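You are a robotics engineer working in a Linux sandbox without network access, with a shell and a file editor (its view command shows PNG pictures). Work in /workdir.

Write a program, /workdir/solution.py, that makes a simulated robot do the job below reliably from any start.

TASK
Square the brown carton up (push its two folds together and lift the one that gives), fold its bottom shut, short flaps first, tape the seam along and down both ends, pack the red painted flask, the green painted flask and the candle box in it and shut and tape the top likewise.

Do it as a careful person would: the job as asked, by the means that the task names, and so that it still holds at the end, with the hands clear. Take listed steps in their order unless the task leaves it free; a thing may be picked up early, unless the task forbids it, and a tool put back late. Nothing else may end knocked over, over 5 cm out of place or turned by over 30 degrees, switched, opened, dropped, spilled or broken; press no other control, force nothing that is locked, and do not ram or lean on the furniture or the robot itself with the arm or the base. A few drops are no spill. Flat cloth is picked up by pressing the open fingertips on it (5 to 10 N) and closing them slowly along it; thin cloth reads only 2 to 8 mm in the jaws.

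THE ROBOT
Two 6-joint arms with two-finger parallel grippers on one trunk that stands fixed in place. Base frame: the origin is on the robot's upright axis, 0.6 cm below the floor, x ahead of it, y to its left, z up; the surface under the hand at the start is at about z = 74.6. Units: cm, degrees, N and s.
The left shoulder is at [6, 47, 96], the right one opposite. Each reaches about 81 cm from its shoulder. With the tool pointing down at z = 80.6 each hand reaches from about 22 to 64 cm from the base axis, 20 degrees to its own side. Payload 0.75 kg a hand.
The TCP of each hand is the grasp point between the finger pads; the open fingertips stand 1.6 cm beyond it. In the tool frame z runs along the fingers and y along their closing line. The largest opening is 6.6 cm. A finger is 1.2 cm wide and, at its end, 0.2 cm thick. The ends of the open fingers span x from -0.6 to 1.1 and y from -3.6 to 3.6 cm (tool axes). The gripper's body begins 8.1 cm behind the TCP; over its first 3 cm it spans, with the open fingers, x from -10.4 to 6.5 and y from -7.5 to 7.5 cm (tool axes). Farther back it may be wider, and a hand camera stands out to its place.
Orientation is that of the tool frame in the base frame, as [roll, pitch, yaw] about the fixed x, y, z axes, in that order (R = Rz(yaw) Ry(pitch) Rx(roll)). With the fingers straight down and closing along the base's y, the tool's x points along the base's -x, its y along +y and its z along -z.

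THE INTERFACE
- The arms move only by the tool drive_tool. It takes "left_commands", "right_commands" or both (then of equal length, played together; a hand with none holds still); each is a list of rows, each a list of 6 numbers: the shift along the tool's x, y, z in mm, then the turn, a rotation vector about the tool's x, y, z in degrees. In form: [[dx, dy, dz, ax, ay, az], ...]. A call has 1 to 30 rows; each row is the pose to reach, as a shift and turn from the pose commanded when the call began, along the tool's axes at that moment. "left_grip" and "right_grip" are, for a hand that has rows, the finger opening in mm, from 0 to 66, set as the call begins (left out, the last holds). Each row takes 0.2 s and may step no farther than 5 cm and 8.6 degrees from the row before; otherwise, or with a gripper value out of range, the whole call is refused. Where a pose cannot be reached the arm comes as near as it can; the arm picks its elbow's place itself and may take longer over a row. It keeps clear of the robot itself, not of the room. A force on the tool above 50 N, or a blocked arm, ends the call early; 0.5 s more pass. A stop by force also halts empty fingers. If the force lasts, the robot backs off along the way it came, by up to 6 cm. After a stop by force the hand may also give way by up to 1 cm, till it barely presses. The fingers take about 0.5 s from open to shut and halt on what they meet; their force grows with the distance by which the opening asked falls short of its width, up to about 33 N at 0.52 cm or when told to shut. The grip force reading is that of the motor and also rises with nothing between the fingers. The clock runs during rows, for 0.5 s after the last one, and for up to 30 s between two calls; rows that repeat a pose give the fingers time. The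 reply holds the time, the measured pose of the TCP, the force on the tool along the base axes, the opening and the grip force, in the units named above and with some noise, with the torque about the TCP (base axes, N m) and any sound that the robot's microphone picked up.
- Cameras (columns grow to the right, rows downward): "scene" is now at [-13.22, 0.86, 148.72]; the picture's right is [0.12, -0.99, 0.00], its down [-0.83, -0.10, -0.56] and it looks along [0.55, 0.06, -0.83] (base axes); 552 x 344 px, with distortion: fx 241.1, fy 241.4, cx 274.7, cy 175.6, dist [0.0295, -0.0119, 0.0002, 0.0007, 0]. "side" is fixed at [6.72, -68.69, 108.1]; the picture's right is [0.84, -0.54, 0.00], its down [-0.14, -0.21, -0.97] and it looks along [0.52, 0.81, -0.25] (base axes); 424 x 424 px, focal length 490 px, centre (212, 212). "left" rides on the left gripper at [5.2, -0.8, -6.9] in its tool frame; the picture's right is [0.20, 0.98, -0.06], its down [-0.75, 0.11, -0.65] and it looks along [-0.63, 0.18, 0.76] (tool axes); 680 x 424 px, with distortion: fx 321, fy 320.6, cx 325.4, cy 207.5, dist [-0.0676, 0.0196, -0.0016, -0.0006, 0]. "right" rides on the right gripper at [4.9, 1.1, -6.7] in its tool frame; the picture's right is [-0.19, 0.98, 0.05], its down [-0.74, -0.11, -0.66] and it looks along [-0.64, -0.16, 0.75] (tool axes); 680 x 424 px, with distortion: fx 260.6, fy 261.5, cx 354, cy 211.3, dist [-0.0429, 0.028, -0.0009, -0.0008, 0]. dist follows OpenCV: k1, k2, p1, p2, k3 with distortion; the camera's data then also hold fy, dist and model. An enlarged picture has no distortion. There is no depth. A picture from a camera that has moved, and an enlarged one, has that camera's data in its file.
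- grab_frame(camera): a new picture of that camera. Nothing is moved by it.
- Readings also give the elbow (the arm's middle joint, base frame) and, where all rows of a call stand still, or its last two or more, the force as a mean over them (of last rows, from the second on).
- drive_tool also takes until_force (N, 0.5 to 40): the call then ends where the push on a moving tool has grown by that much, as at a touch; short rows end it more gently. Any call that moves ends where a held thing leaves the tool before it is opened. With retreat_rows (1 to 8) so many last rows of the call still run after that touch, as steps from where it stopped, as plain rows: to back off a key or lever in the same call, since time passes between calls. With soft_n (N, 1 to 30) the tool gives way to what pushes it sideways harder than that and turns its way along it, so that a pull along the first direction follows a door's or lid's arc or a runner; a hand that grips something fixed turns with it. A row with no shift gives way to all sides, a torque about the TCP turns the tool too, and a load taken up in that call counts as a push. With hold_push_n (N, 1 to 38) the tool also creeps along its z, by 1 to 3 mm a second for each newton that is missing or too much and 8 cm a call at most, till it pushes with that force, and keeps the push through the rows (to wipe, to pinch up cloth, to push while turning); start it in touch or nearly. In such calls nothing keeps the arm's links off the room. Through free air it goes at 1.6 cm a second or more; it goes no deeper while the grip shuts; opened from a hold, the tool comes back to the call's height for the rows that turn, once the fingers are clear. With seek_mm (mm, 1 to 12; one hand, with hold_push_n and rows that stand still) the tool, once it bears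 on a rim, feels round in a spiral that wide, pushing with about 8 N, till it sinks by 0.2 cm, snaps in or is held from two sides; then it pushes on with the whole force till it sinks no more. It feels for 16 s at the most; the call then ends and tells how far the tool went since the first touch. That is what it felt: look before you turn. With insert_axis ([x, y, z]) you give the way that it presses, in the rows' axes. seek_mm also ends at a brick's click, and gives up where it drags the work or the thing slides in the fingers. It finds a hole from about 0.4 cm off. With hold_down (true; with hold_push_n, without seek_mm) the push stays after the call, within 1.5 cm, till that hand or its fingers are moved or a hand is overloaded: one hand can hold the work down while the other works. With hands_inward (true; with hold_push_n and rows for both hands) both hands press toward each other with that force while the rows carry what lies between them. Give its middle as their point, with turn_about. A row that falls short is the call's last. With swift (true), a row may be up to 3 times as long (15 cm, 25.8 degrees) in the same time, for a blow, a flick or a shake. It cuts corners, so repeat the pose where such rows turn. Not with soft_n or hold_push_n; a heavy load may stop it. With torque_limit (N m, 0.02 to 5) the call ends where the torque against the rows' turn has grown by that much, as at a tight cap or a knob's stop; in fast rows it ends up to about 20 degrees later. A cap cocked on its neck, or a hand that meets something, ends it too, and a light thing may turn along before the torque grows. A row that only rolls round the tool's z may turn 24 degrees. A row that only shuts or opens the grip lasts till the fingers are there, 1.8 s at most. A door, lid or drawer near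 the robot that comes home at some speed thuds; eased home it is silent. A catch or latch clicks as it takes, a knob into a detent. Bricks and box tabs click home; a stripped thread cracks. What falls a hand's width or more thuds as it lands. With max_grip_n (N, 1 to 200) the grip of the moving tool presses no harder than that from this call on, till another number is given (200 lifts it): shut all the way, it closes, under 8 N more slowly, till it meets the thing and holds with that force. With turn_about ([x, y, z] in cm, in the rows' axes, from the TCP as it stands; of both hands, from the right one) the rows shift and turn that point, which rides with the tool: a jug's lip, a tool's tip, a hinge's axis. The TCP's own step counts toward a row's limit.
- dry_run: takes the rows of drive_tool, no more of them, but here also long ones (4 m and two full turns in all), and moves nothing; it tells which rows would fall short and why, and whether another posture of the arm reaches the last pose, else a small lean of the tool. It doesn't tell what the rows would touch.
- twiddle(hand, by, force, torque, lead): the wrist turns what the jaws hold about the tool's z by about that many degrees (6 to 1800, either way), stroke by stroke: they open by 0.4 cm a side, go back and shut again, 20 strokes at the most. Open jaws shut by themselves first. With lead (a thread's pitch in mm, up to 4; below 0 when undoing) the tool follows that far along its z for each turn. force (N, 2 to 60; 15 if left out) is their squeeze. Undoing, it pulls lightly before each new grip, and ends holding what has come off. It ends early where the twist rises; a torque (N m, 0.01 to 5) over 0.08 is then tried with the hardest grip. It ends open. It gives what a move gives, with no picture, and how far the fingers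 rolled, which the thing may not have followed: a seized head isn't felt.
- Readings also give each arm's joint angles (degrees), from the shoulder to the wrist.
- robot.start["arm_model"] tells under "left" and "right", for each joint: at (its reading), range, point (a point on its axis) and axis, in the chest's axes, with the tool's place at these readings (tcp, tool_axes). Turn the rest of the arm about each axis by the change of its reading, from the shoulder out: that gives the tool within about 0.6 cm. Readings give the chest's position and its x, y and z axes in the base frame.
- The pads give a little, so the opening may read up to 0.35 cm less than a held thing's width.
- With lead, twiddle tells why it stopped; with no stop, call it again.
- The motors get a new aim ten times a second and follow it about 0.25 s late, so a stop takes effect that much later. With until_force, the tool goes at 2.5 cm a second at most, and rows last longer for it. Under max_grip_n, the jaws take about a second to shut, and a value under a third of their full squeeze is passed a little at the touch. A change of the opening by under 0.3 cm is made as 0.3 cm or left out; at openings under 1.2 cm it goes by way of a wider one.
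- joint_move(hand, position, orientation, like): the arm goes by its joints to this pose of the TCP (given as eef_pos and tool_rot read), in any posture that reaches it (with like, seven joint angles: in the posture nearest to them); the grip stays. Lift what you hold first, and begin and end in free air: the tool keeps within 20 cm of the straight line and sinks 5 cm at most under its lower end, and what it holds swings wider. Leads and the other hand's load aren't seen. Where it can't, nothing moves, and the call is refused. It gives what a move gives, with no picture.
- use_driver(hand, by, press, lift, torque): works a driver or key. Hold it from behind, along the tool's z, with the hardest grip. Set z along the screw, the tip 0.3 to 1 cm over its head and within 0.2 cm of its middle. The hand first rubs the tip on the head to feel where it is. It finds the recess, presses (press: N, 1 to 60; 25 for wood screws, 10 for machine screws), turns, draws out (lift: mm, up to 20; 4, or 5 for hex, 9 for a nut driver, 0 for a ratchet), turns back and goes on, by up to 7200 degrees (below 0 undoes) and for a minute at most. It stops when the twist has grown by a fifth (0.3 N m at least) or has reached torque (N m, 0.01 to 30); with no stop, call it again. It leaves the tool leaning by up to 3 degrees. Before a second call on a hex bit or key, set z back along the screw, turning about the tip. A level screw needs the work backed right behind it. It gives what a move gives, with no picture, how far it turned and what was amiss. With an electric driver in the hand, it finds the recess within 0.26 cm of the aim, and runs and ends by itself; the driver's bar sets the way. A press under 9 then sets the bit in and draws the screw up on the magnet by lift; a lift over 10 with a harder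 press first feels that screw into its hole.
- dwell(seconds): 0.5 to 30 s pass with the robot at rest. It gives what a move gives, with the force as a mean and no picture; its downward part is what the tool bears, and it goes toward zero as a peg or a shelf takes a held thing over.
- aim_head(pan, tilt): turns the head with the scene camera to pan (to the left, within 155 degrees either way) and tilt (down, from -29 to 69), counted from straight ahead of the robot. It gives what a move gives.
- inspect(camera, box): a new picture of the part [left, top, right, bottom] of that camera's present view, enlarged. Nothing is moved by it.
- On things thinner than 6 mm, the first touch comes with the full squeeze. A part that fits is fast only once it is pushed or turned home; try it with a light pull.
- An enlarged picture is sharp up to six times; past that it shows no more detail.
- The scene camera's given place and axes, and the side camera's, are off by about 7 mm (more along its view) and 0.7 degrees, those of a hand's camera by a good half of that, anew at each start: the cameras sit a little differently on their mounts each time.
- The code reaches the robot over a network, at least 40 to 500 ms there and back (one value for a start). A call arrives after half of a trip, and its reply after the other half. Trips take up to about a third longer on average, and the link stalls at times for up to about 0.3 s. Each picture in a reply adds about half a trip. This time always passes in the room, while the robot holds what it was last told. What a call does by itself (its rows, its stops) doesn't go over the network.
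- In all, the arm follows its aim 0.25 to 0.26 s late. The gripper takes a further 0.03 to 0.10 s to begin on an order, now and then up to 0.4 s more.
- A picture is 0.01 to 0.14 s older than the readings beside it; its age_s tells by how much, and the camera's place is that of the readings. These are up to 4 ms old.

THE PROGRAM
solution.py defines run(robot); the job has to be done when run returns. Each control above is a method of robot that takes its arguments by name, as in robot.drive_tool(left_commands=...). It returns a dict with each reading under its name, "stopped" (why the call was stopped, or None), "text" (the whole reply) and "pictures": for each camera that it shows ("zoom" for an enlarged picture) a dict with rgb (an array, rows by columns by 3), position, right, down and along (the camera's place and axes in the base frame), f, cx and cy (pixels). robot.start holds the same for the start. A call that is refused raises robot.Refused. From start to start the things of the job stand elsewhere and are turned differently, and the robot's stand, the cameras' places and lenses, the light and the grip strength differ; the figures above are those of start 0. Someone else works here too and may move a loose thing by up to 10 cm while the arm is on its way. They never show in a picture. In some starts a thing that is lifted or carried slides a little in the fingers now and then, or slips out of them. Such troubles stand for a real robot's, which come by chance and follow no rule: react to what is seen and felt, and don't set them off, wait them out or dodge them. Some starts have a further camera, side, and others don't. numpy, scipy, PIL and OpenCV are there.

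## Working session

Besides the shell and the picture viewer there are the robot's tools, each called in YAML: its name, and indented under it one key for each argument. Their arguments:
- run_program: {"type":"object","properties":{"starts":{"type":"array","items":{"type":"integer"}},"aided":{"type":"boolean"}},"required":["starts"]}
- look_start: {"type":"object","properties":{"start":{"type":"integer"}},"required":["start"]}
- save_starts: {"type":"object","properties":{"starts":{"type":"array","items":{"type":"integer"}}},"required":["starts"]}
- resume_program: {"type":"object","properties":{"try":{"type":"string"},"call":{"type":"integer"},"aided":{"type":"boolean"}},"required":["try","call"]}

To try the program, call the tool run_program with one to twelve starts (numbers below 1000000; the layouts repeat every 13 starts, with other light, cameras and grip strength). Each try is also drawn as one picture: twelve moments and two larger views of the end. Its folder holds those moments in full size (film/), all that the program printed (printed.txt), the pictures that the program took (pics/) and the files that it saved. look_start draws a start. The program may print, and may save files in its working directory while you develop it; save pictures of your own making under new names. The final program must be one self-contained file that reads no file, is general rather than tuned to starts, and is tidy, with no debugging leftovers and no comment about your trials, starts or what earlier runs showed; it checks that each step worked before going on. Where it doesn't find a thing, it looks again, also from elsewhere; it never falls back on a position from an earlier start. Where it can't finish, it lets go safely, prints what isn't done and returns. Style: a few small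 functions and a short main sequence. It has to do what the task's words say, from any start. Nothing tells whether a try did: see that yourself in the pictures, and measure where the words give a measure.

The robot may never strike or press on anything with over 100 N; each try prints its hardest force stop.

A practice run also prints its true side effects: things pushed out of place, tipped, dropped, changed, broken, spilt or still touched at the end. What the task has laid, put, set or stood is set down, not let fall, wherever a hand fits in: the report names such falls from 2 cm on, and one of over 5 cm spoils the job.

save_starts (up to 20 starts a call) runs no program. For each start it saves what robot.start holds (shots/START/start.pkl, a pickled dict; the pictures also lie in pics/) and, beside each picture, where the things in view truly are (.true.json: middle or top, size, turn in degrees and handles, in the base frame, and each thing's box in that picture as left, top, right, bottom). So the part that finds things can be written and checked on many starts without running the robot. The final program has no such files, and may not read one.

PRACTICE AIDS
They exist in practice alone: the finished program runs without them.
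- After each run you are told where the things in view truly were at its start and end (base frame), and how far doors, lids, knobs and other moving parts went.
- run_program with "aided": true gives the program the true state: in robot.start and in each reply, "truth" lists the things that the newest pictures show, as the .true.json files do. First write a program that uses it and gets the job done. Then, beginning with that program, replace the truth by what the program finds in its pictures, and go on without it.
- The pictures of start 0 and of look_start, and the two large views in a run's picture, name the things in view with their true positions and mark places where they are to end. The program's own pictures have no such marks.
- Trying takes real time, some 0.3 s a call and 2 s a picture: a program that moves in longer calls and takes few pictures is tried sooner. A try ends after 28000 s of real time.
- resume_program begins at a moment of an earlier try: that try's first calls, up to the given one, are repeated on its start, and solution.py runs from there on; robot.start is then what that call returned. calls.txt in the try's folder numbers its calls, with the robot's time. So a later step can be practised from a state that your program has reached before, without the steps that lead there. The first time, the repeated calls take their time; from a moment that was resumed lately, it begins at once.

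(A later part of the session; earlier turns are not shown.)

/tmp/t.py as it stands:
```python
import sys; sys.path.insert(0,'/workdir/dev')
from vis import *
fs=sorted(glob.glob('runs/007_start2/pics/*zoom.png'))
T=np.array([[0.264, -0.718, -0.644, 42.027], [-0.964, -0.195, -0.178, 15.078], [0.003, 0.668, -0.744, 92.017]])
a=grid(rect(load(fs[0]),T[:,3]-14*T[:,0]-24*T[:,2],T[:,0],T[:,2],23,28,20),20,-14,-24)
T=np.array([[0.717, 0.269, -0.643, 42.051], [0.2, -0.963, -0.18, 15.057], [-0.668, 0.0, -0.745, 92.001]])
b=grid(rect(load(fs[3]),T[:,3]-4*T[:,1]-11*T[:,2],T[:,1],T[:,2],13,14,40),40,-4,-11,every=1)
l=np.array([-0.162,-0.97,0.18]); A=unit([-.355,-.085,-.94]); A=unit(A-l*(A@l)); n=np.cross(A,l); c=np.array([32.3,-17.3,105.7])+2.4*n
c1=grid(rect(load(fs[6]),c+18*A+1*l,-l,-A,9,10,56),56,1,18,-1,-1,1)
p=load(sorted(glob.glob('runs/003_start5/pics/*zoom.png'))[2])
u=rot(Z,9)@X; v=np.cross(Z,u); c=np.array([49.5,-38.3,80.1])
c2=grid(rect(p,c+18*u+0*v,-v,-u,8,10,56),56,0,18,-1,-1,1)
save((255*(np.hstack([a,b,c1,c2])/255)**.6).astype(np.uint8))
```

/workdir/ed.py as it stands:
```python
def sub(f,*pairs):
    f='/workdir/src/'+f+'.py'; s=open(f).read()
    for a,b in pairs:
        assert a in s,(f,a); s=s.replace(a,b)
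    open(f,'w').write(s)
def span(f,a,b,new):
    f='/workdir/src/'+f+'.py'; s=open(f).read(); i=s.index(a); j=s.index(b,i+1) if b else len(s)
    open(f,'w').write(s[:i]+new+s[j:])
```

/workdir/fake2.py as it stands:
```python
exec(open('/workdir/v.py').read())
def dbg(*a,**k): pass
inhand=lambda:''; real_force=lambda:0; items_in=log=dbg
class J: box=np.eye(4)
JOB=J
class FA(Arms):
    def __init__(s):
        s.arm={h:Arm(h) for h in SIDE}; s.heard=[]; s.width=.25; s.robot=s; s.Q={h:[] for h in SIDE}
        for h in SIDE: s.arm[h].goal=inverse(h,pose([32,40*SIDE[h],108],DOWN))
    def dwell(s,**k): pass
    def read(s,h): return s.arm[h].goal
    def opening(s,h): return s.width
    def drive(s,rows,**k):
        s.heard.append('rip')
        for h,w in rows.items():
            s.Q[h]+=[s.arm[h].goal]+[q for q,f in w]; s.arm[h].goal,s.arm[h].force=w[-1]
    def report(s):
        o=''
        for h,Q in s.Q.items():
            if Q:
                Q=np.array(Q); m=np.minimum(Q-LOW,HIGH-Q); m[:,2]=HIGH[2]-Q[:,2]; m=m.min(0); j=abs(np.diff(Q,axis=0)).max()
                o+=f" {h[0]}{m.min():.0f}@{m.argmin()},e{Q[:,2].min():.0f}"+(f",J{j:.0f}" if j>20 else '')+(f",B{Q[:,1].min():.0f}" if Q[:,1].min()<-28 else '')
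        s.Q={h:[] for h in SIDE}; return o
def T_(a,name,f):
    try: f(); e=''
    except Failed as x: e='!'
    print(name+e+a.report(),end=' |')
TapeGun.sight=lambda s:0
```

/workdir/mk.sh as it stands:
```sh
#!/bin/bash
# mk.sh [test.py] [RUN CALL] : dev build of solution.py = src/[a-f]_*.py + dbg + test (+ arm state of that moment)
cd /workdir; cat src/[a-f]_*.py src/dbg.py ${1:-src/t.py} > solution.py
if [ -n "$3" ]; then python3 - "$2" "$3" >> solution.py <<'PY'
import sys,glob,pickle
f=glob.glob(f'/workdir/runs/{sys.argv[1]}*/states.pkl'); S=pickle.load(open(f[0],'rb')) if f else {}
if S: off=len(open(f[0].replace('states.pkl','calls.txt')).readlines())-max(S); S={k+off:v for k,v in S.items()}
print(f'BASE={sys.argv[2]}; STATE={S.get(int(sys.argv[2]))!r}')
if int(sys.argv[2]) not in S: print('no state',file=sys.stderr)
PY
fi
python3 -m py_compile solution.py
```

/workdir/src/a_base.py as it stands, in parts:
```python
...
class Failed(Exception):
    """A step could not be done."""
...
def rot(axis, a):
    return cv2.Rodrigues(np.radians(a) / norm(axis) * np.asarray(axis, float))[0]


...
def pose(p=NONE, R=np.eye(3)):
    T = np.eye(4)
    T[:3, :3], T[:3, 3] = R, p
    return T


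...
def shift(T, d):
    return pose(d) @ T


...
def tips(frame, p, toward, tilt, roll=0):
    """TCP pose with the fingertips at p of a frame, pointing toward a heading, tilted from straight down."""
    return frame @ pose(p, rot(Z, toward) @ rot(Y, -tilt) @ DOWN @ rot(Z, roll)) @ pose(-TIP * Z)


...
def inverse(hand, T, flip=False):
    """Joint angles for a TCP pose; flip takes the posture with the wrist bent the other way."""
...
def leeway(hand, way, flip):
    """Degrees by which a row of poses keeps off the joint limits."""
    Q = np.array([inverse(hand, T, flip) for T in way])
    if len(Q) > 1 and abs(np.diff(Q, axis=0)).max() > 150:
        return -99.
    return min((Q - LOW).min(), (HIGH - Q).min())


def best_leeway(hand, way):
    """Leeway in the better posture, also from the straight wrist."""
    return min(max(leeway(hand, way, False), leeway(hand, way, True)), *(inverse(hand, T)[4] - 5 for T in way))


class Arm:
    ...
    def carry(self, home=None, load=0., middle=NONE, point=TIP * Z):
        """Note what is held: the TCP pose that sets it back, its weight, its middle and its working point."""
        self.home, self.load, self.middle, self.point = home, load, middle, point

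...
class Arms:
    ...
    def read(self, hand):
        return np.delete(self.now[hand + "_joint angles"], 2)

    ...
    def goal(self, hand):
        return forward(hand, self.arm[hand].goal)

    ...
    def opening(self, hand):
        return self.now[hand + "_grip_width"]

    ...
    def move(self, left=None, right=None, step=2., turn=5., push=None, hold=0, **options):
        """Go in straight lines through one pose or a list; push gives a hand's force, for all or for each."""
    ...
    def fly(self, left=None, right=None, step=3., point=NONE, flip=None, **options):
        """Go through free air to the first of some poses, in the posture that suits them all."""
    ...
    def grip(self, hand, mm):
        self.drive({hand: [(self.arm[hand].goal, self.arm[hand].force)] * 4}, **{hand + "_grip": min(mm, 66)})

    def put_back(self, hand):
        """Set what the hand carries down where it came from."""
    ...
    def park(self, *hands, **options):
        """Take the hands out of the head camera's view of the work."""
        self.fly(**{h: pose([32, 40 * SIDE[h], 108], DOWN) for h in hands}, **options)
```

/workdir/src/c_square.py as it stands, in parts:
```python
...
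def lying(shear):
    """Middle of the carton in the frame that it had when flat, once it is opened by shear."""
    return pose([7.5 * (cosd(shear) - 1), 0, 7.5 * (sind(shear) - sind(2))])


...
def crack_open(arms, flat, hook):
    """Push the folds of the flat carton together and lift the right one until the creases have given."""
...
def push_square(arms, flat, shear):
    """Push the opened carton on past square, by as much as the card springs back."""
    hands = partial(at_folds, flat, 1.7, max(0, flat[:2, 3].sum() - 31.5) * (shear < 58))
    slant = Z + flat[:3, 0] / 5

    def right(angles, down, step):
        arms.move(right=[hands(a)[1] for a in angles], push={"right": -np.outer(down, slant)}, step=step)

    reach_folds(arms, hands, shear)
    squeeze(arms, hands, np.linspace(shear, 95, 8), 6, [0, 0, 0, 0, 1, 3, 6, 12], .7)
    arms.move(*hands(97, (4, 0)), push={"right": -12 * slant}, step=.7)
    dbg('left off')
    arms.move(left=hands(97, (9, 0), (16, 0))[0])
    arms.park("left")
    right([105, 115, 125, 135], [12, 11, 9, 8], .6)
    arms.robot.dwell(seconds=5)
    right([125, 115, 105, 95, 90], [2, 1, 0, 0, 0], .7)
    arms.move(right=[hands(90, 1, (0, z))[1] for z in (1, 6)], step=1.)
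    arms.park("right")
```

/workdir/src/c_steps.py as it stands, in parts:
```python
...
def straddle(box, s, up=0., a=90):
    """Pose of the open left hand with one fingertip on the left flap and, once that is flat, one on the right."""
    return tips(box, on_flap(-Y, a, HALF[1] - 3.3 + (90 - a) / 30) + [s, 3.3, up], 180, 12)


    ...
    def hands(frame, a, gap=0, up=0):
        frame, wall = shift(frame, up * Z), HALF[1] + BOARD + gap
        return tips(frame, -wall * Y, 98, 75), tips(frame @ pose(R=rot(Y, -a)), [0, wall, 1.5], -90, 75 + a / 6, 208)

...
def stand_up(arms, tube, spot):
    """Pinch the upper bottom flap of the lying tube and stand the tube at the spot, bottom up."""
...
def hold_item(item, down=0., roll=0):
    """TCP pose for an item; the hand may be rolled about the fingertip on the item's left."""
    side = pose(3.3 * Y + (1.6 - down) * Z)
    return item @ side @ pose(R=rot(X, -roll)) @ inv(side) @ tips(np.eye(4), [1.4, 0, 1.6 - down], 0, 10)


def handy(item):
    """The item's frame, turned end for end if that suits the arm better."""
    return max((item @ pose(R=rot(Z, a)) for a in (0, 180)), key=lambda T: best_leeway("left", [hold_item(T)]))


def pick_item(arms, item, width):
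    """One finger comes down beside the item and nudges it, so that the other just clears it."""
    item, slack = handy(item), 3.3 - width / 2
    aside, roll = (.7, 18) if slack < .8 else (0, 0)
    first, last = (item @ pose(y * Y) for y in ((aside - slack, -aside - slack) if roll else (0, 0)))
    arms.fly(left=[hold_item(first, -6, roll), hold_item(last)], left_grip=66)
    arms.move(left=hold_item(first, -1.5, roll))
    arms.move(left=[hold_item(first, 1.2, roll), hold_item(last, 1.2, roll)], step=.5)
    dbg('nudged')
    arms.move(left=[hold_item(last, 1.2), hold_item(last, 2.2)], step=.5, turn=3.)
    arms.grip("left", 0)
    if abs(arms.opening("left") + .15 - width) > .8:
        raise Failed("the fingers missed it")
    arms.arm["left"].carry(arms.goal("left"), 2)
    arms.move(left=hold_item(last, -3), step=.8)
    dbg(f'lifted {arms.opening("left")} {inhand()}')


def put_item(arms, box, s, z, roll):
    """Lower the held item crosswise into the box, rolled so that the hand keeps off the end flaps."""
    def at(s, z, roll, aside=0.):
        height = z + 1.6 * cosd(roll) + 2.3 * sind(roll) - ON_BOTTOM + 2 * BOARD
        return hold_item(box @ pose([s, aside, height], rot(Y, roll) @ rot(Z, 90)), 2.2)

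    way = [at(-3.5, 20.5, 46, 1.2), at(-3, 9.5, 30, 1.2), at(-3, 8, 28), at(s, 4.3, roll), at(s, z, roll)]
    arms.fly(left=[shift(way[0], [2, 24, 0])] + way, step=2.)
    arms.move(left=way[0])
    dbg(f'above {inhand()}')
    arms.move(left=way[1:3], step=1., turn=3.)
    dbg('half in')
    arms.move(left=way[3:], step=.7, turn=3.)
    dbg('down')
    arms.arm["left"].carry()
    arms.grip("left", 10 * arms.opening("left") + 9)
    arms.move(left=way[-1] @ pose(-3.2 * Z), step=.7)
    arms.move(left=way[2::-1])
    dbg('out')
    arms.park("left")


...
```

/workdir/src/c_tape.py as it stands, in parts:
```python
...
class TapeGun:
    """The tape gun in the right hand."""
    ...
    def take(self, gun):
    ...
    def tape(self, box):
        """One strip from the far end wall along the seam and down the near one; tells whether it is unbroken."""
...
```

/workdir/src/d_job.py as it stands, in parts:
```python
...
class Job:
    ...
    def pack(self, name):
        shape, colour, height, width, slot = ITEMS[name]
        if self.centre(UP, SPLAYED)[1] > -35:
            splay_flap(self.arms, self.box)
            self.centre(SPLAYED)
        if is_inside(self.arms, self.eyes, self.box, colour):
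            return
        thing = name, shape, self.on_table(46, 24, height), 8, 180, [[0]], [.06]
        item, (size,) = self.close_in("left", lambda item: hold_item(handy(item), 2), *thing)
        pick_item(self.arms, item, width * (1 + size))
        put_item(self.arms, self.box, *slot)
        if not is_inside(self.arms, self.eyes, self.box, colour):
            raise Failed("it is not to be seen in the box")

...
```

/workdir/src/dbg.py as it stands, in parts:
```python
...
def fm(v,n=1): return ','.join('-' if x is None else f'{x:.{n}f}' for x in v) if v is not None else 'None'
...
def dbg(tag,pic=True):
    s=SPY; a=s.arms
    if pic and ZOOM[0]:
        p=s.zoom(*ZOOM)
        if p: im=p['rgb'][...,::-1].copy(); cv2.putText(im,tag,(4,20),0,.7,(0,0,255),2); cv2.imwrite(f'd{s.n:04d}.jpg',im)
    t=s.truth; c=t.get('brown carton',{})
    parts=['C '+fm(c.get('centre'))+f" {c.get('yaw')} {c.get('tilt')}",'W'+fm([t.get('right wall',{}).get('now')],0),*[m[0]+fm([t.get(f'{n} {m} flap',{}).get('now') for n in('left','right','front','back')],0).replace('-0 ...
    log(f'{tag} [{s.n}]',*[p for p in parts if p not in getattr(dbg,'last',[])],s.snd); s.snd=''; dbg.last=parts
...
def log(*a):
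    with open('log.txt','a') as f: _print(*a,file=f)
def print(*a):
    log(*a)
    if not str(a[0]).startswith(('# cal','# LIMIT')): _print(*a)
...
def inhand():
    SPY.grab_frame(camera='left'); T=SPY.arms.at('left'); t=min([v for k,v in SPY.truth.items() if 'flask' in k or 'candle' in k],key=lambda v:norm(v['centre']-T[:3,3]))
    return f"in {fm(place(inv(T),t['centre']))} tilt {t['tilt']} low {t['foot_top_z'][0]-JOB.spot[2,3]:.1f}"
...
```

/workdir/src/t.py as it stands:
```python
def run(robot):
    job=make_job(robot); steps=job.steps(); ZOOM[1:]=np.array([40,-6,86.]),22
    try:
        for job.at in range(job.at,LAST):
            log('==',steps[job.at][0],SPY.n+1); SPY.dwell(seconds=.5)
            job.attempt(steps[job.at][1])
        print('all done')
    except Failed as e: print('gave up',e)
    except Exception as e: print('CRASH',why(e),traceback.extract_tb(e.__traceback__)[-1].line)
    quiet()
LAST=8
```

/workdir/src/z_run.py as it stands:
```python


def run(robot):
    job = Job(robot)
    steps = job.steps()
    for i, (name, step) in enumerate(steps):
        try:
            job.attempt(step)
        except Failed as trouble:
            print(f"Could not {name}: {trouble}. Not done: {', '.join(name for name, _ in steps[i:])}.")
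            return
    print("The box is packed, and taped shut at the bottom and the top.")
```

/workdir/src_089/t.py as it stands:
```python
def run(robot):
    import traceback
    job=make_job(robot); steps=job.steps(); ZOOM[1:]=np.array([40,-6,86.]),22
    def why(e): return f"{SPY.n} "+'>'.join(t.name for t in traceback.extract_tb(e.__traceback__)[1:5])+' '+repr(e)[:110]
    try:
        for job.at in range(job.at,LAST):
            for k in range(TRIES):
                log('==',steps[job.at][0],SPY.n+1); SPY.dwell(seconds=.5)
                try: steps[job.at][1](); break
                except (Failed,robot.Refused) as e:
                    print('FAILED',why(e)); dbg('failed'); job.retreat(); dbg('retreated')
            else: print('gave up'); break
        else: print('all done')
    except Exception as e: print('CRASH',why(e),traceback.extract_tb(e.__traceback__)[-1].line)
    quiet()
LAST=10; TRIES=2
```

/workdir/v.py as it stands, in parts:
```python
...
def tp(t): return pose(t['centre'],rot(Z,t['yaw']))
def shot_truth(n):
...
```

```bash
cd /workdir && grep -c "def hover" src/a_base.py && grep -c "def attempt" src/d_job.py && python3 - <<'E'
exec(open('/workdir/v.py').read())
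for n in range(13):
    t=shot_truth(n); g=t.get('red tape gun'); print(n,(g['centre'],g['yaw']) if g else None)
E
grep -h -m1 "^# tape gun \[" runs/088_start1[3-7]/log.txt runs/089_start1[89]/log.txt
```

```text
1
1
0 None
1 ([39.5, -42.3, 77.3], -60.0)
2 ([47.0, -41.7, 77.8], -9.0)
3 ([46.2, -37.4, 76.4], -42.0)
4 None
5 None
6 ([45.4, -41.6, 77.4], -53.0)
7 None
8 ([49.1, -42.2, 76.8], 50.0)
9 None
10 None
11 ([45.8, -33.7, 76.8], 2.0)
12 None
# tape gun [59] 51.4,-40.0,77.6 -38 () s0.93
# tape gun [59] 39.6,-42.4,77.3 -61 () s0.92
# tape gun [58] 47.0,-41.9,78.0 -9 () s0.95
# tape gun [60] 46.6,-37.5,76.5 -42 () s0.79
# tape gun [59] 43.2,-42.9,76.6 -43 () s1.00
# tape gun [62] 48.9,-38.8,77.8 8 () s0.94
# tape gun [57] 45.4,-41.1,77.5 -52 () s0.90
```

```bash
cd /workdir && cat > /tmp/e2.py <<'E'
exec(open('/workdir/fake2.py').read())
GP=[(51.4,-40,-38),(39.5,-42.3,-60),(47,-41.7,-9),(46.2,-37.4,-42),(43,-43,-43),(48.9,-38.8,8),(45.4,-41.6,-53),(40,-45,20),(49.1,-42.2,50),(54,-35,0),(38,-36,60),(45.8,-33.7,2),(56,-48,-20)]
for n in range(13):
    t=shot_truth(n); g=pose([*GP[n][:2],77],rot(Z,GP[n][2])); a=FA(); a.width=2.2; G=TapeGun(a,None); box=pose([41,-4.5,74+16.7],rot(Z,146)); print(n,end=' ')
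    T_(a,'take',lambda:G.take(g))
    a.arm['left'].goal=inverse('left',straddle(box,7)); G.tape(box); a.report(); T_(a,'back',G.put_back)
    for k,v in sorted(t.items()):
        if 'flask' in k or 'candle' in k:
            a.width=v['size'][1]; a.park('left'); a.report(); T_(a,k[:1],lambda:(a.hover('left',hold_item(handy(tp(v)),2),8),pick_item(a,tp(v),a.width),a.put_back('left')))
    print()
a=FA(); T_(a,'inside',lambda:a.fly(right=tips(pose([41,-3.3,83.3],rot(Z,146)),[-3,10,11],-90,0)))
for x,y in(40,-12.5),(42,-12.5),(43,-10),(44,-8.7),(40,-6),(42,-15):
    a=FA(); F=pose([x,y,74.6],rot(Z,-90)); print('\n',x,y,end=' '); T_(a,'crack',lambda:crack_open(a,F,-.1)); T_(a,'push',lambda:push_square(a,F,24)); T_(a,'stand',lambda:stand_up(a,shift(F,[0,.7-max(0,x+y-31.5),0])@lying(90),pose([41,-4.5,74],rot(Z,146))))
E
python3 /tmp/e2.py
```

```text
0 take r33@4,e94 |back r33@4,e65 |c l22@1,e67 |g l23@1,e67 |r l27@4,e83 |
1 take r33@4,e104 |back r33@4,e65 |c l20@1,e65 |g l13@5,e84 |r l22@1,e66 |
2 take r33@4,e104 |back r33@4,e65 |c l14@1,e48 |g l14@5,e83 |r l16@1,e51 |
3 take r33@4,e99 |back r33@4,e65 |c l26@1,e78 |g l8@5,e84 |r l28@5,e85 |
4 take r33@4,e104 |back r33@4,e65 |c l29@1,e83 |g l30@1,e84 |r l9@5,e85 |
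5 take r33@4,e104 |back r33@4,e65 |c l16@1,e53 |g l14@1,e48 |r l29@4,e84 |
6 take r33@4,e100 |back r33@4,e65 |c l16@1,e56 |g l28@5,e85 |r l16@1,e52 |
7 take r22@2,e104 |back r21@2,e65 |c l32@4,e86 |g l33@4,e88 |r l2@3,e83 |
8 take r33@4,e93 |back r33@4,e65 |c l14@1,e52 |g l16@1,e55 |r l30@1,e83 |
9 take r33@4,e95 |back r33@4,e65 |c l30@1,e84 |g l24@5,e86 |r l24@5,e84 |
10 take r33@2,e104 |back r31@2,e65 |c l15@1,e55 |g l18@1,e60 |r l8@5,e84 |
11 take r33@4,e104 |back r33@4,e65 |c l32@4,e86 |g l3@5,e83 |r l25@5,e84 |
12 take r33@4,e93 |back r33@4,e65 |c l13@1,e54 |g l17@1,e60 |r l7@5,e83 |
inside r33@4,e78 |
 40 -12.5 crack l28@1,e90 r33@4,e94 |Traceback (most recent call last):
  File "/tmp/e2.py", line 13, in <module>
    a=FA(); F=pose([x,y,74.6],rot(Z,-90)); print('\n',x,y,end=' '); T_(a,'crack',lambda:crack_open(a,F,-.1)); T_(a,'push',lambda:push_square(a,F,24)); T_(a,'stand',lambda:stand_up(a,shift(F,[0,.7-max(0,x+y-31.5),0])@lying(90),pose([41,-4.5,74],rot(Z,146))))
                                                                                                              ~~^^^^^^^^^^^^^^^^^^^^^^^^^^^^^^^^^^^^^
  File "<string>", line 25, in T_
  File "/tmp/e2.py", line 13, in <lambda>
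    a=FA(); F=pose([x,y,74.6],rot(Z,-90)); print('\n',x,y,end=' '); T_(a,'crack',lambda:crack_open(a,F,-.1)); T_(a,'push',lambda:push_square(a,F,24)); T_(a,'stand',lambda:stand_up(a,shift(F,[0,.7-max(0,x+y-31.5),0])@lying(90),pose([41,-4.5,74],rot(Z,146))))
                                                                                                                                 ~~~~~~~~~~~^^^^^^^^
  File "<string>", line 744, in push_square
  File "<string>", line 690, in at_folds
TypeError: 'int' object is not subscriptable
```

```bash
cd /workdir && python3 - <<'E'
exec(open('/workdir/ed.py').read())
sub('c_square',('hands(90, 1, (0, z))','hands(90, (0, 1), (0, z))'))
E
cat >> /tmp/e2.py <<'E'
print()
for n,k in((7,'red'),(11,'gre'),(4,'red')):
    v=[v for kk,v in shot_truth(n).items() if kk.startswith(k) and 'flask' in kk][0]; a=FA(); a.width=v['size'][1]; d=a.drive
    def dr(rows,**k): d(rows,**k); print(fm(a.arm['left'].goal[3:],0),end='  ')
    a.drive=dr; a.hover('left',hold_item(handy(tp(v)),2),8); pick_item(a,tp(v),a.width); print('|',end=''); put_item(a,pose([41,-3.3,83.3],rot(Z,146)),-5.7,0,30); print(a.report())
E
python3 /tmp/e2.py | tail -10
```

```text
inside r33@4,e78 |
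 40 -12.5 crack l28@1,e90 r33@4,e94 |push l28@1,e89 r32@1,e75 |stand r33@4,e67 |
 42 -12.5 crack l26@1,e86 r33@4,e90 |push l26@1,e84 r30@1,e70 |stand r33@4,e67 |
 43 -10 crack l27@1,e88 r33@4,e83 |push l27@1,e87 r27@1,e64 |stand r33@4,e67 |
 44 -8.7 crack l27@1,e88 r33@4,e78 |push l26@1,e87 r27@1,e64 |stand r33@4,e67 |
 40 -6 crack l33@4,e101 r33@4,e82 |push l32@1,e100 r26@1,e63 |stand r32@1,e64 |
 42 -15 crack l23@1,e80 r33@4,e94 |push l23@1,e79 r33@4,e76 |stand r33@4,e67 |
-8,43,152  153,-51,-5  150,-43,1  146,-39,3  171,-44,-29  171,-44,-29  173,-52,-31  |30,20,-119  -15,33,-61  -1,43,-71  -1,35,-71  -1,35,-71  -1,34,-71  -15,33,-61  0,93,15   l2@3,e55
-11,44,139  -28,47,160  -33,39,167  -37,35,169  -11,45,138  -11,45,138  -10,53,136  |30,20,-119  -15,33,-61  -1,43,-71  -1,35,-71  -1,35,-71  -1,34,-71  -15,33,-61  0,93,15   l3@5,e55
-12,44,132  -29,43,152  -35,35,160  -39,31,163  -12,44,131  -12,44,131  -11,52,129  |30,20,-119  -15,33,-61  -1,43,-71  -1,35,-71  -1,35,-71  -1,34,-71  -15,33,-61  0,93,15   l9@5,e55
```

```bash
cd /workdir && python3 - <<'E'
exec(open('/workdir/ed.py').read())
sub('c_steps',('''    return max((item @ pose(R=rot(Z, a)) for a in (0, 180)), key=lambda T: best_leeway("left", [hold_item(T)]))
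''','''    def ease(T):
        way = hold_item(T), hold_item(T, 1.2, 18)
        return min(leeway("left", way, False), best_leeway("left", way))

    return max(item, item @ pose(R=rot(Z, 180)), key=ease)
'''),('arms.fly(left=[hold_item(first, -6, roll), hold_item(last)], left_grip=66)','arms.hover("left", hold_item(first, -6, roll), left_grip=66)'))
E
python3 /tmp/e2.py | cut -d'|' -f3- | head -13;python3 /tmp/e2.py | tail -3 | cut -d'|' -f1
```

```text
c l20@1,e64 |g l30@4,e86 |r l27@4,e83 |
c l18@1,e60 |g l32@4,e86 |r l22@1,e66 |
c l14@1,e48 |g l33@4,e87 |r l25@1,e74 |
c l25@1,e76 |g l32@4,e86 |r l30@1,e84 |
c l25@1,e75 |g l30@1,e84 |r l30@4,e85 |
c l16@1,e53 |g l24@1,e72 |r l29@4,e84 |
c l13@1,e48 |g l31@4,e86 |r l26@1,e76 |
c l32@4,e86 |g l33@4,e88 |r l33@4,e88 |
c l3@1,e28 |g l25@1,e77 |r l30@1,e83 |
c l27@1,e79 |g l28@4,e84 |r l31@1,e85 |
c l10@1,e44 |g l24@1,e75 |r l32@4,e87 |
c l28@4,e84 |g l33@4,e87 |r l32@4,e86 |
c l9@1,e45 |g l22@1,e74 |r l32@1,e88 |
16,23,-54  23,58,-60  25,51,-64  28,46,-66  17,22,-53  17,22,-53  12,32,-48  
17,29,-70  19,66,-69  20,59,-72  22,53,-74  18,28,-70  18,28,-70  14,37,-65  
17,31,-78  17,69,-75  18,62,-77  19,56,-79  18,30,-78  18,30,-78  14,39,-74  
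```

```bash
cd /workdir && python3 - <<'E'
exec(open('/workdir/ed.py').read())
span('c_steps','def handy(','def put_item(','''def way_to_item(item, width):
    """One finger comes down beside a wide item and nudges it, so that the other just clears it."""
    slack = 3.3 - width / 2
    first, last, roll = (.7 - slack, -.7 - slack, 18) if slack < .8 else (0, 0, 0)
    stations = (first, -6, roll), (first, -1.5, roll), (first, 1.2, roll), (last, 1.2, roll), (last, 1.2), (last, 2.2)
    ways = [[hold_item(item @ pose(R=rot(Z, a)) @ pose(y * Y), *how) for y, *how in stations] for a in (0, 180)]
    return max(ways, key=lambda way: min(leeway("left", way, False), best_leeway("left", way)))


def pick_item(arms, item, width):
    way = way_to_item(item, width)
    arms.hover("left", way[0], left_grip=66)
    arms.move(left=way[1])
    arms.move(left=way[2:], step=.5, turn=3.)
    arms.grip("left", 0)
    if abs(arms.opening("left") + .15 - width) > .8:
        raise Failed("the fingers missed it")
    arms.arm["left"].carry(way[-1], 2)
    arms.move(left=shift(way[-1], 5.2 * Z), step=.8)
    dbg(f'lifted {arms.opening("left")} {inhand()}')


''')
sub('d_job',('lambda item: hold_item(handy(item), 2)','lambda item: way_to_item(item, width)[-1]'))
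E
sed -i "s/hold_item(handy(tp(v)),2)/way_to_item(tp(v),a.width)[-1]/g" /tmp/e2.py; python3 /tmp/e2.py | cut -d'|' -f3- | head -13; ./mk.sh
```

```text
c l22@1,e67 |g l30@4,e86 |r l27@4,e83 |
c l20@1,e65 |g l32@4,e86 |r l22@1,e66 |
c l14@1,e48 |g l33@4,e87 |r l25@1,e74 |
c l26@1,e78 |g l32@4,e86 |r l30@1,e84 |
c l29@1,e83 |g l30@1,e84 |r l30@4,e85 |
c l16@1,e53 |g l24@1,e72 |r l29@4,e84 |
c l16@1,e56 |g l31@4,e86 |r l26@1,e76 |
c l32@4,e86 |g l33@4,e88 |r l33@4,e88 |
c l14@1,e52 |g l25@1,e77 |r l30@1,e83 |
c l30@1,e84 |g l28@4,e84 |r l31@1,e85 |
c l15@1,e55 |g l24@1,e75 |r l32@4,e87 |
c l32@4,e86 |g l33@4,e87 |r l32@4,e86 |
c l13@1,e54 |g l22@1,e74 |r l32@1,e88 |
```

run_program:
  starts: [17,18,20,22]
  aided: true

```text
start 17: the program ran to its end; ended at 1090 s after 513 calls; force stops 0; side effects: none; picture: runs/090_start17/film.png
truly, at the start (base frame, cm): brown carton middle [39.0, -6.2, 73.9], turned -105.0 degrees; red painted flask middle [34.0, 25.3, 75.7], turned 82.0 degrees; brown carton inside top [35.1, -5.2, 81.6], turned -105.0 degrees; green painted flask middle [41.3, 22.8, 75.7], turned -95.0 degrees; candle box middle [48.1, 21.1, 75.9], turned 86.0 degrees; brown carton left bottom flap middle [31.9, -1.7, 74.6], turned to 0.0 degrees (shut 90.0, open 0.0); brown carton front bottom flap middle [30.9, -4.1, 73.9], turned to 0.0 degrees (shut 90.0, open 0.0); brown carton left wall middle [39.6, -3.8, 74.6], turned to 2.0 degrees (shut 90.0, open 0.0); brown carton back bottom flap middle [27.0, -18.6, 74.8], turned to 0.0 degrees (shut 90.0, open 0.0); brown carton back wall middle [35.2, -20.7, 74.8], turned to 178.0 degrees (shut 90.0, open 0.0); brown carton left top flap middle [47.3, -5.8, 74.6], turned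 to 0.0 degrees (shut 90.0, open 0.0); brown carton front top flap middle [47.1, -8.3, 73.9], turned to 0.0 degrees (shut 90.0, open 0.0); brown carton back top flap middle [43.3, -22.8, 74.8], turned to 0.0 degrees (shut 90.0, open 0.0); order tray middle [41.4, 21.7, 74.6], turned -103.0 degrees; red tape gun middle [41.9, -43.5, 76.6], turned -44.0 degrees; leaflet middle [75.4, -12.8, 87.0], turned -85.0 degrees
truly, at the end (base frame, cm): brown carton middle [45.1, 3.6, 78.5], turned -35.0 degrees; red painted flask middle [46.3, -6.2, 75.9], turned 58.0 degrees; brown carton inside top [40.8, -2.8, 74.5], turned -35.0 degrees; green painted flask middle [40.8, -2.3, 75.9], turned -133.0 degrees; candle box middle [42.7, -4.1, 79.0], turned 55.0 degrees; order tray middle [44.5, 21.0, 74.6], turned -103.0 degrees; checked cloth middle [58.3, 49.1, 75.8], its own corners [[65.0, 49.1, 76.8], [64.2, 41.5, 73.9], [64.7, 43.5, 76.6], [53.6, 59.7, 73.8]], 22% lying open
truly, parts that move: brown carton left bottom flap turns from 90 (shut) to 0 (open) degrees: 0 at the start, 0 to 95.4 on the way, 89.7 at the end; brown carton front bottom flap turns from 90 (shut) to 0 (open) degrees: 0 at the start, -1.2 to 90.6 on the way, 90 at the end; brown carton left wall turns from 90 (shut) to 0 (open) degrees: 2 at the start, 2 to 135 on the way, 90.1 at the end; brown carton back bottom flap turns from 90 (shut) to 0 (open) degrees: 0 at the start, -1.8 to 90.3 on the way, 90 at the end; brown carton back wall turns from 90 (shut) to 0 (open) degrees: 178 at the start, 45 to 178 on the way, 89.9 at the end; brown carton left top flap turns from 90 (shut) to 0 (open) degrees: 0 at the start, -0.6 to 109 on the way, 90 at the end; brown carton front top flap turns from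 90 (shut) to 0 (open) degrees: 0 at the start, -2.6 to 90.7 on the way, 90.3 at the end; brown carton back top flap turns from 90 (shut) to 0 (open) degrees: 0 at the start, -99.6 to 90.3 on the way, 90.3 at the end
FAILED 321 pack>pick_item the fingers missed it
all done

start 18: the program ran to its end; ended at 834 s after 392 calls; force stops 0; side effects: order tray was pushed out of place; picture: runs/090_start18/film.png
truly, at the start (base frame, cm): brown carton middle [47.4, 0.3, 75.0], turned -85.0 degrees; red painted flask middle [43.1, 28.6, 76.9], turned 75.0 degrees; brown carton inside top [43.5, 0.0, 82.7], turned -85.0 degrees; green painted flask middle [51.6, 26.0, 76.9], turned 78.0 degrees; candle box middle [60.5, 27.0, 76.8], turned -13.0 degrees; order tray middle [52.5, 26.0, 75.7], turned -92.0 degrees; brown carton left bottom flap middle [39.2, 2.1, 75.7], turned to 0.0 degrees (shut 90.0, open 0.0); brown carton front bottom flap middle [39.1, -0.4, 75.0], turned to 0.0 degrees (shut 90.0, open 0.0); brown carton back bottom flap middle [40.5, -15.4, 75.9], turned to 0.0 degrees (shut 90.0, open 0.0); brown carton left wall middle [47.2, 2.8, 75.7], turned to 2.0 degrees (shut 90.0, open 0.0); brown carton back wall middle [48.8, -14.6, 75.9], turned to 178.0 degrees (shut 90.0, open 0.0); brown carton left top flap middle [55.1, 3.6, 75.7], turned to 0.0 degrees (shut 90.0, open 0.0); brown carton front top flap middle [55.8, 1.1, 75.0], turned to 0.0 degrees (shut 90.0, open 0.0); brown carton back top flap middle [57.2, -13.8, 75.9], turned to 0.0 degrees (shut 90.0, open 0.0); checked cloth middle [71.2, 51.7, 76.9], its own corners [[77.9, 51.4, 77.9], [76.7, 43.8, 75.0], [77.3, 45.8, 77.7], [67.1, 62.6, 74.9]], 22%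 lying open
truly, at the end (base frame, cm): brown carton middle [45.6, 3.8, 79.6], turned -36.0 degrees; red painted flask middle [46.5, -6.3, 77.1], turned 59.0 degrees; brown carton inside top [41.1, -2.4, 75.6], turned -36.0 degrees; green painted flask middle [60.8, 21.0, 76.9], turned 63.0 degrees; candle box middle [68.0, 17.0, 77.7], turned -3.0 degrees; brown carton back top flap middle [35.4, -11.4, 86.6], turned to -50.5 degrees (shut 90.0, open 0.0); red tape gun middle [49.6, -38.4, 77.7], turned 9.0 degrees; brown carton right top flap middle [49.7, -8.5, 87.6], turned to -0.0 degrees (shut 90.0, open 0.0); brown carton left top flap middle [33.1, 3.4, 87.6], turned to -0.0 degrees (shut 90.0, open 0.0); brown carton back wall middle [37.2, -9.0, 79.6], turned to 92.6 degrees (shut 90.0, open 0.0); brown carton front top flap middle [45.6, 3.8, 88.0], turned to 0.0 degrees (shut 90.0, open 0.0); order tray middle [57.3, 23.6, 75.7], turned -93.0 degrees
truly, parts that move: brown carton left bottom flap turns from 90 (shut) to 0 (open) degrees: 0 at the start, 0 to 94.4 on the way, 89.9 at the end; brown carton front bottom flap turns from 90 (shut) to 0 (open) degrees: 0 at the start, 0 to 90.4 on the way, 90.2 at the end; brown carton back bottom flap turns from 90 (shut) to 0 (open) degrees: 0 at the start, -5.2 to 90.3 on the way, 90.2 at the end; brown carton left wall turns from 90 (shut) to 0 (open) degrees: 2 at the start, 2 to 135 on the way, 87.4 at the end; brown carton back wall turns from 90 (shut) to 0 (open) degrees: 178 at the start, 45 to 178 on the way, 92.6 at the end; brown carton left top flap turns from 90 (shut) to 0 (open) degrees: 0 at the start, 0 to 0 on the way, -0 at the end; brown carton front top flap turns from 90 (shut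) to 0 (open) degrees: 0 at the start, -3.5 to 2.1 on the way, 0 at the end; brown carton back top flap turns from 90 (shut) to 0 (open) degrees: 0 at the start, -98.4 to 4.9 on the way, -50.5 at the end
FAILED 314 pack>pick_item the fingers missed it
FAILED 337 pack>pick_item the fingers missed it
FAILED 360 pack>pick_item the fingers missed it
FAILED 382 pack>pick_item the fingers missed it
gave up the fingers missed it

start 20: the program ran to its end; ended at 490 s after 202 calls; force stops 2, the hardest at 50 N; side effects: order tray was pushed out of place; picture: runs/090_start20/film.png
truly, at the start (base frame, cm): brown carton middle [39.1, -0.7, 73.3], turned -103.0 degrees; red painted flask middle [29.8, 24.0, 75.2], turned 99.0 degrees; brown carton inside top [35.2, 0.2, 81.0], turned -103.0 degrees; green painted flask middle [37.6, 24.7, 75.2], turned -76.0 degrees; candle box middle [44.9, 27.3, 75.1], turned 88.0 degrees; brown carton back wall middle [35.8, -15.3, 74.2], turned to 178.0 degrees (shut 90.0, open 0.0); brown carton back bottom flap middle [27.7, -13.5, 74.2], turned to 0.0 degrees (shut 90.0, open 0.0); brown carton left wall middle [39.6, 1.8, 74.0], turned to 2.0 degrees (shut 90.0, open 0.0); brown carton front bottom flap middle [30.9, 1.1, 73.3], turned to 0.0 degrees (shut 90.0, open 0.0); brown carton left bottom flap middle [31.8, 3.5, 74.0], turned to 0.0 degrees (shut 90.0, open 0.0); brown carton right wall middle [35.3, -17.8, 73.6], turned to 2.0 degrees (shut 90.0, open 0.0); brown carton right bottom flap middle [27.5, -16.0, 73.6], turned to -0.0 degrees (shut 90.0, open 0.0); brown carton back top flap middle [44.0, -17.1, 74.2], turned to 0.0 degrees (shut 90.0, open 0.0); brown carton front top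 flap middle [47.3, -2.5, 73.3], turned to 0.0 degrees (shut 90.0, open 0.0); brown carton left top flap middle [47.4, 0.0, 74.0], turned to 0.0 degrees (shut 90.0, open 0.0); brown carton right top flap middle [43.1, -19.5, 73.6], turned to -0.0 degrees (shut 90.0, open 0.0)
truly, at the end (base frame, cm): brown carton middle [47.3, 0.9, 84.0], turned -70.0 degrees; red painted flask middle [30.6, 19.4, 75.2], turned 92.0 degrees; brown carton inside top [40.1, -3.9, 83.8], turned -70.0 degrees; green painted flask middle [38.2, 21.6, 75.2], turned -75.0 degrees; candle box middle [45.9, 23.6, 75.1], turned 85.0 degrees; brown carton right top flap middle [39.1, 7.2, 94.9], turned to -0.7 degrees (shut 90.0, open 0.0); brown carton back top flap middle [31.1, 7.5, 84.7], turned to -0.2 degrees (shut 90.0, open 0.0); order tray middle [38.5, 20.3, 73.9], turned -81.0 degrees; brown carton front top flap middle [46.3, 9.2, 84.7], turned to 1.1 degrees (shut 90.0, open 0.0); checked cloth middle [53.1, 54.8, 75.2], its own corners [[59.8, 55.4, 76.2], [59.7, 47.8, 73.3], [60.0, 49.8, 76.0], [47.5, 64.9, 73.2]], 22% lying open; brown carton right wall middle [40.0, -0.7, 94.2], turned to 90.8 degrees (shut 90.0, open 0.0)
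truly, parts that move: brown carton back wall turns from 90 (shut) to 0 (open) degrees: 178 at the start, 45 to 178 on the way, 84.2 at the end; brown carton back bottom flap turns from 90 (shut) to 0 (open) degrees: 0 at the start, 0 to 0.5 on the way, 0.2 at the end; brown carton left wall turns from 90 (shut) to 0 (open) degrees: 2 at the start, 2 to 135 on the way, 95.8 at the end; brown carton front bottom flap turns from 90 (shut) to 0 (open) degrees: 0 at the start, 0 to 1.2 on the way, 0.9 at the end; brown carton left bottom flap turns from 90 (shut) to 0 (open) degrees: 0 at the start, 0 to 4 on the way, 4 at the end; brown carton right wall turns from 90 (shut) to 0 (open) degrees: 2 at the start, 2 to 135 on the way, 90.8 at the end; brown carton right bottom flap turns from 90 (shut) to 0 (open) degrees: -0 at the start, -0.2 to 0.7 on the way, -0 at the end; brown carton back top flap turns from 90 (shut) to 0 (open) degrees: 0 at the start, -0.2 to 0.3 on the way, -0.2 at the end
FAILED 122 square>push_square>move>drive>drive stopped in row 5 (left hand): the force on the tool passed its limit a
FAILED 158 square>stand_up>take_flap the fingers missed the flap
FAILED 177 square>stand_up>take_flap the fingers missed the flap
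FAILED 191 square>push_square>reach_folds>move>drive stopped in row 4 (right hand): the force on the tool passed its limit 
gave up stopped in row 4 (right hand): the force on the tool passed its limit at 50 N (the readings are from after the stop); the commanded pose is now the measured one

start 22: the program ran to its end; ended at 855 s after 393 calls; force stops 0; side effects: none; picture: runs/090_start22/film.png
truly, at the start (base frame, cm): brown carton middle [41.9, -3.5, 74.5], turned -82.0 degrees; red painted flask middle [43.5, 27.5, 76.5], turned 88.0 degrees; brown carton inside top [38.0, -4.1, 82.2], turned -82.0 degrees; green painted flask middle [35.9, 26.5, 76.5], turned -108.0 degrees; candle box middle [50.1, 26.5, 76.4], turned -93.0 degrees; brown carton left bottom flap middle [33.6, -2.1, 75.2], turned to 0.0 degrees (shut 90.0, open 0.0); brown carton front bottom flap middle [33.6, -4.6, 74.5], turned to 0.0 degrees (shut 90.0, open 0.0); order tray middle [43.5, 27.5, 75.2], turned -92.0 degrees; brown carton left wall middle [41.5, -1.0, 75.2], turned to 2.0 degrees (shut 90.0, open 0.0); brown carton back bottom flap middle [35.6, -19.5, 75.4], turned to 0.0 degrees (shut 90.0, open 0.0); brown carton left top flap middle [49.5, 0.0, 75.2], turned to 0.0 degrees (shut 90.0, open 0.0); brown carton back wall middle [43.9, -18.4, 75.4], turned to 178.0 degrees (shut 90.0, open 0.0); brown carton front top flap middle [50.2, -2.4, 74.5], turned to 0.0 degrees (shut 90.0, open 0.0); brown carton right bottom flap middle [36.3, -21.9, 74.8], turned to -0.0 degrees (shut 90.0, open 0.0); brown carton right wall middle [44.2, -20.9, 74.8], turned to 2.0 degrees (shut 90.0, open 0.0); brown carton back top flap middle [52.2, -17.3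, 75.4], turned to 0.0 degrees (shut 90.0, open 0.0)
truly, at the end (base frame, cm): brown carton middle [45.3, 3.3, 79.1], turned -33.0 degrees; red painted flask middle [46.3, -6.6, 76.7], turned 59.0 degrees; brown carton inside top [41.1, -3.1, 75.1], turned -33.0 degrees; green painted flask middle [36.2, 26.4, 77.5], turned -106.0 degrees; candle box middle [49.7, 26.6, 76.4], turned -93.0 degrees; order tray middle [43.1, 27.5, 75.2], turned -92.0 degrees; checked cloth middle [56.9, 52.9, 76.4], its own corners [[63.7, 53.4, 77.4], [63.5, 45.8, 74.5], [63.8, 47.8, 77.2], [51.4, 63.0, 74.4]], 22% lying open; brown carton left top flap middle [32.8, 2.3, 87.1], turned to -0.0 degrees (shut 90.0, open 0.0); brown carton front top flap middle [45.3, 3.3, 87.5], turned to -0.5 degrees (shut 90.0, open 0.0)
truly, parts that move: brown carton left bottom flap turns from 90 (shut) to 0 (open) degrees: 0 at the start, 0 to 94.6 on the way, 89.8 at the end; brown carton front bottom flap turns from 90 (shut) to 0 (open) degrees: 0 at the start, -1.2 to 90.5 on the way, 90.2 at the end; brown carton left wall turns from 90 (shut) to 0 (open) degrees: 2 at the start, 2 to 135 on the way, 88.2 at the end; brown carton back bottom flap turns from 90 (shut) to 0 (open) degrees: 0 at the start, -1.9 to 90.3 on the way, 90.2 at the end; brown carton left top flap turns from 90 (shut) to 0 (open) degrees: 0 at the start, 0 to 0 on the way, -0 at the end; brown carton back wall turns from 90 (shut) to 0 (open) degrees: 178 at the start, 45 to 178 on the way, 91.8 at the end; brown carton front top flap turns from 90 (shut) to 0 (open) degrees: 0 at the start, -2.5 to 2.4 on the way, -0.5 at the end; brown carton right bottom flap turns from 90 (shut) to 0 (open) degrees: -0 at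 the start, -0.1 to 107.6 on the way, 89.8 at the end
FAILED 311 pack>close_in>find the green flask is not to be seen
FAILED 332 pack>close_in>find the green flask is not to be seen
FAILED 353 pack>close_in>find the green flask is not to be seen
FAILED 382 pack>close_in>find the green flask is not to be seen
gave up the green flask is not to be seen
  TXT 393 right hand out of reach, : row 22 (row 22: joint 4 at its end (1 is at the shoulder); short by 0.9 cm and 5.0 degrees)
```

```bash
cd /workdir && cat > pk.sh <<'E'
#!/bin/bash
# pk.sh run [n]: packing part of a log
sed -n '/== pack the red/,/== shut and tape the top/p' /workdir/runs/$1*/log.txt | grep -E "^(# (red|green|candle|area)|FAIL|lifted|above|  items)" | sed -E 's/ \[[0-9]+\] C .*//; s/ flask//' | cut -c1-120 | head -${2:-40}
E
chmod +x pk.sh; for s in 17 18 22; do echo == $s; ./pk.sh 090_start$s 24 | grep -v "items $" | uniq; done; sed -n '5,26p' runs/090_start20/log.txt | cut -c1-140
```

```text
== 17
  items red 21.8,-19.7,-7.3 25 0; gre 14.3,-21.5,-7.3 28 0; can 7.7,-23.8,-7.1 28 0;
# area 0 0 0
# red [275] 33.5,25.9,75.9 83 (0.03) s0.53
# red [278] 33.6,26.0,75.9 83 (0.04) s0.41
lifted 5.81 in 0.8,0.2,0.6 tilt 1 low 6.1
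above in 0.7,0.0,0.6 tilt 47 low 21.0 [289] l-0.0,-0.0,0.2 
  items red -6.0,0.4,-7.1 2 0; gre 14.3,-21.5,-7.3 28 0; can 7.7,-23.8,-7.1 28 0;
# area 22 0 2
  items red -6.5,0.6,-7.1 2 0; gre 13.7,-21.3,-7.3 28 0; can 7.2,-23.5,-7.1 28 0;
# area 20 0 3
# green [309] 40.9,23.7,75.9 -92 (0.02) s0.67
# green [312] 41.0,23.7,75.9 -91 (0.03) s0.28
# green [314] 44.4,20.4,75.9 178 (-0.02) s0.06
# green [317] 41.1,23.5,75.9 -92 (0.03) s0.76
FAILED 321 pack>pick_item the fingers missed it
  items red -6.5,0.6,-7.1 2 0; gre 14.1,-21.2,-7.3 27 0; can 4.0,-24.3,-7.1 28 0;
# area 21 0 3
# green [336] 40.5,23.8,75.9 -93 (0.02) s0.64
# green [339] 40.6,23.8,75.9 -93 (0.02) s0.34
# green [341] 40.6,23.8,75.9 -93 (0.02) s0.35
# green [344] 40.7,23.7,75.9 -94 (0.03) s0.82
lifted 5.59 in 1.0,0.4,0.7 tilt 0 low 6.2 [351] l0.2,-0.1,0.2 r0.1,-0.1,0.2 
above in 0.9,0.2,0.8 tilt 46 low 20.6 [355] l-0.2,-0.1,0.1 
  items red -6.3,0.6,-7.1 1 0; gre 0.4,0.2,-7.1 -9 0; can 4.1,-24.2,-7.1 28 0;
== 18
  items red 17.6,-26.4,-7.3 22 0; gre 9.2,-29.4,-7.3 25 0; can 2.6,-35.5,-7.4 -66 0;
# area 0 0 0
# red [273] 43.5,28.2,77.1 73 (-0.01) s0.52
# red [276] 43.5,28.2,77.1 73 (-0.01) s0.42
lifted 5.64 in 1.5,-0.7,1.3 tilt 0 low 5.2
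above in 1.6,-0.4,1.3 tilt 46 low 19.6 [287] l-0.1,-0.1,0.2 
  items red -6.0,-0.4,-7.1 6 0; gre 9.4,-28.9,-7.3 24 0; can 2.7,-34.8,-7.4 -67 0;
# area 21 0 1
  items red -6.1,-0.4,-7.1 5 0; gre 9.3,-28.9,-7.3 23 0; can 2.6,-34.8,-7.4 -68 0;
# area 19 0 3
# green [307] 51.4,25.1,77.1 76 (-0.01) s0.56
# green [310] 51.4,25.1,77.1 76 (-0.01) s0.56
FAILED 314 pack>pick_item the fingers missed it
  items red -6.1,-0.4,-7.1 5 0; gre 7.2,-29.4,-7.3 16 0; can 0.9,-34.8,-7.4 -63 0;
# area 20 0 3
# green [330] 53.3,24.3,77.1 69 (-0.01) s0.44
# green [333] 53.3,24.3,77.1 69 (-0.01) s0.45
FAILED 337 pack>pick_item the fingers missed it
  items red -6.1,-0.4,-7.1 5 0; gre 2.3,-30.6,-7.3 10 0; can -5.0,-33.2,-6.5 81 10;
# area 19 0 3
# green [353] 57.9,22.3,77.1 63 (-0.01) s0.37
# green [356] 57.9,22.3,77.1 63 (-0.01) s0.42
FAILED 360 pack>pick_item the fingers missed it
  items red -6.1,-0.4,-7.1 5 0; gre 1.8,-30.4,-7.3 14 0; can -6.3,-31.5,-6.6 -83 9;
== 22
  items red 14.7,-26.6,-7.2 31 0; gre 20.6,-21.7,-7.2 15 0; can 8.6,-29.3,-7.3 30 0;
# area 0 0 62
# red [272] 43.5,27.9,76.7 88 (-0.05) s0.60
# red [275] 43.5,27.9,76.7 88 (-0.05) s0.47
lifted 5.3 in 0.7,0.2,0.9 tilt 0 low 5.8
above in 0.6,0.0,0.8 tilt 47 low 21.4 [286] l-0.1,-0.1,0.5 
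  items red -6.0,0.6,-7.0 2 0; gre 20.3,-21.8,-6.2 17 90; can 9.0,-29.2,-7.3 30 0;
# area 17 0 39
  items red -6.1,0.6,-7.0 2 0; gre 20.2,-21.8,-6.2 17 90; can 8.9,-29.2,-7.3 30 0;
# area 18 0 39
# green [306] 36.5,27.9,76.7 -106 (-0.01) s0.25
# green [308] 36.5,27.9,76.7 -106 (-0.01) s0.23
# green [311] 37.2,26.2,76.7 -106 (-0.00) s0.29
FAILED 311 pack>close_in>find the green is not to be seen
  items red -6.1,0.6,-7.0 2 0; gre 20.2,-21.8,-6.2 17 90; can 8.9,-29.2,-7.3 30 0;
# area 18 0 42
# green [327] 36.5,27.9,76.7 -106 (-0.01) s0.23
# green [329] 36.5,27.9,76.7 -106 (-0.01) s0.23
# green [332] 37.3,26.2,76.7 -106 (0.00) s0.31
FAILED 332 pack>close_in>find the green is not to be seen
  items red -6.1,0.6,-7.0 2 0; gre 20.2,-21.8,-6.2 17 90; can 8.9,-29.2,-7.3 30 0;
# area 18 0 30
# green [348] 36.5,27.9,76.7 -106 (-0.01) s0.22
# green [350] 36.5,27.9,76.7 -106 (-0.01) s0.25
# carton [62] 37.9,-7.7,73.9 -102 (1.04) s1.00
slid [68] C 39.1,-0.7,73.3 -103.0 0 W2 b0,0,0,0 t0,0,0,0 l1.2,1.0,0.2 r-0.1,0.4,0.5  
# carton [73] 39.5,-9.3,73.9 -91 (1.16) s0.99
sq 2 7 [79] C 39.1,-2.1,73.3 -91.0 0 l0.4,-0.3,0.2 r-0.1,0.2,-0.3 
sq 11 7 [81] r0.2,0.1,-0.1 
sq 11 17 [83] l0.4,-0.4,0.2 r0.2,-0.0,-0.0 
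sq 28 8 [85] r0.6,-0.8,-0.1 
sq 2 0 [87] l0.4,-0.2,0.2 r-0.3,-0.0,-0.4 
# carton [91] 39.4,-8.6,73.9 -90 (1.10) s0.99
sq 2 7 [97] C 39.0,-1.4,73.3 -91.0 0 r-0.1,0.4,-0.1 
sq 11 7 [99] r-0.0,0.2,-0.2 
sq 11 17 [101] W12 l0.5,-0.3,0.2 r0.3,0.4,0.2 
sq 28 8 [103] W29 l0.4,-0.3,0.2 r0.1,0.4,0.1 
sq 70 6 [105] C 38.2,-1.1,73.7 -88.0 2 W76 l-0.5,-0.5,-0.2 r-0.4,0.8,0.1 
sq 40 1 [107] C 38.5,-0.8,73.3 -89.0 0 W40 l0.0,-0.4,0.2 r-0.1,0.0,-0.1 
sq 28 0 [109] W26 l0.0,-0.3,0.2 r0.0,0.0,-0.3 
# carton [113] 39.4,-7.9,73.9 -90 (24.49) s0.98
sq 95 6 [119] C 40.0,2.7,74.0 -89.0 1 W81 l0.8,2.1,-1.0 r1.0,-0.7,0.4 
left off [121] C 39.1,5.4,73.8 -90.0 3 W75 t0,0,1,0 l-0.1,0.7,-1.0 r0.1,-0.2,-0.2 
  STOPPED 122 stopped in row 5 (left hand): the force on the tool passed its limit at 50 N (the readings are from after the stop); the comma
FAILED 122 square>push_square>move>drive>drive stopped in row 5 (left hand): the force on the tool passed its limit a
failed [123] C 38.8,8.3,74.4 -88.0 5 W64 l-1.5,-1.4,-15.8 r0.2,-0.4,-1.1 
```

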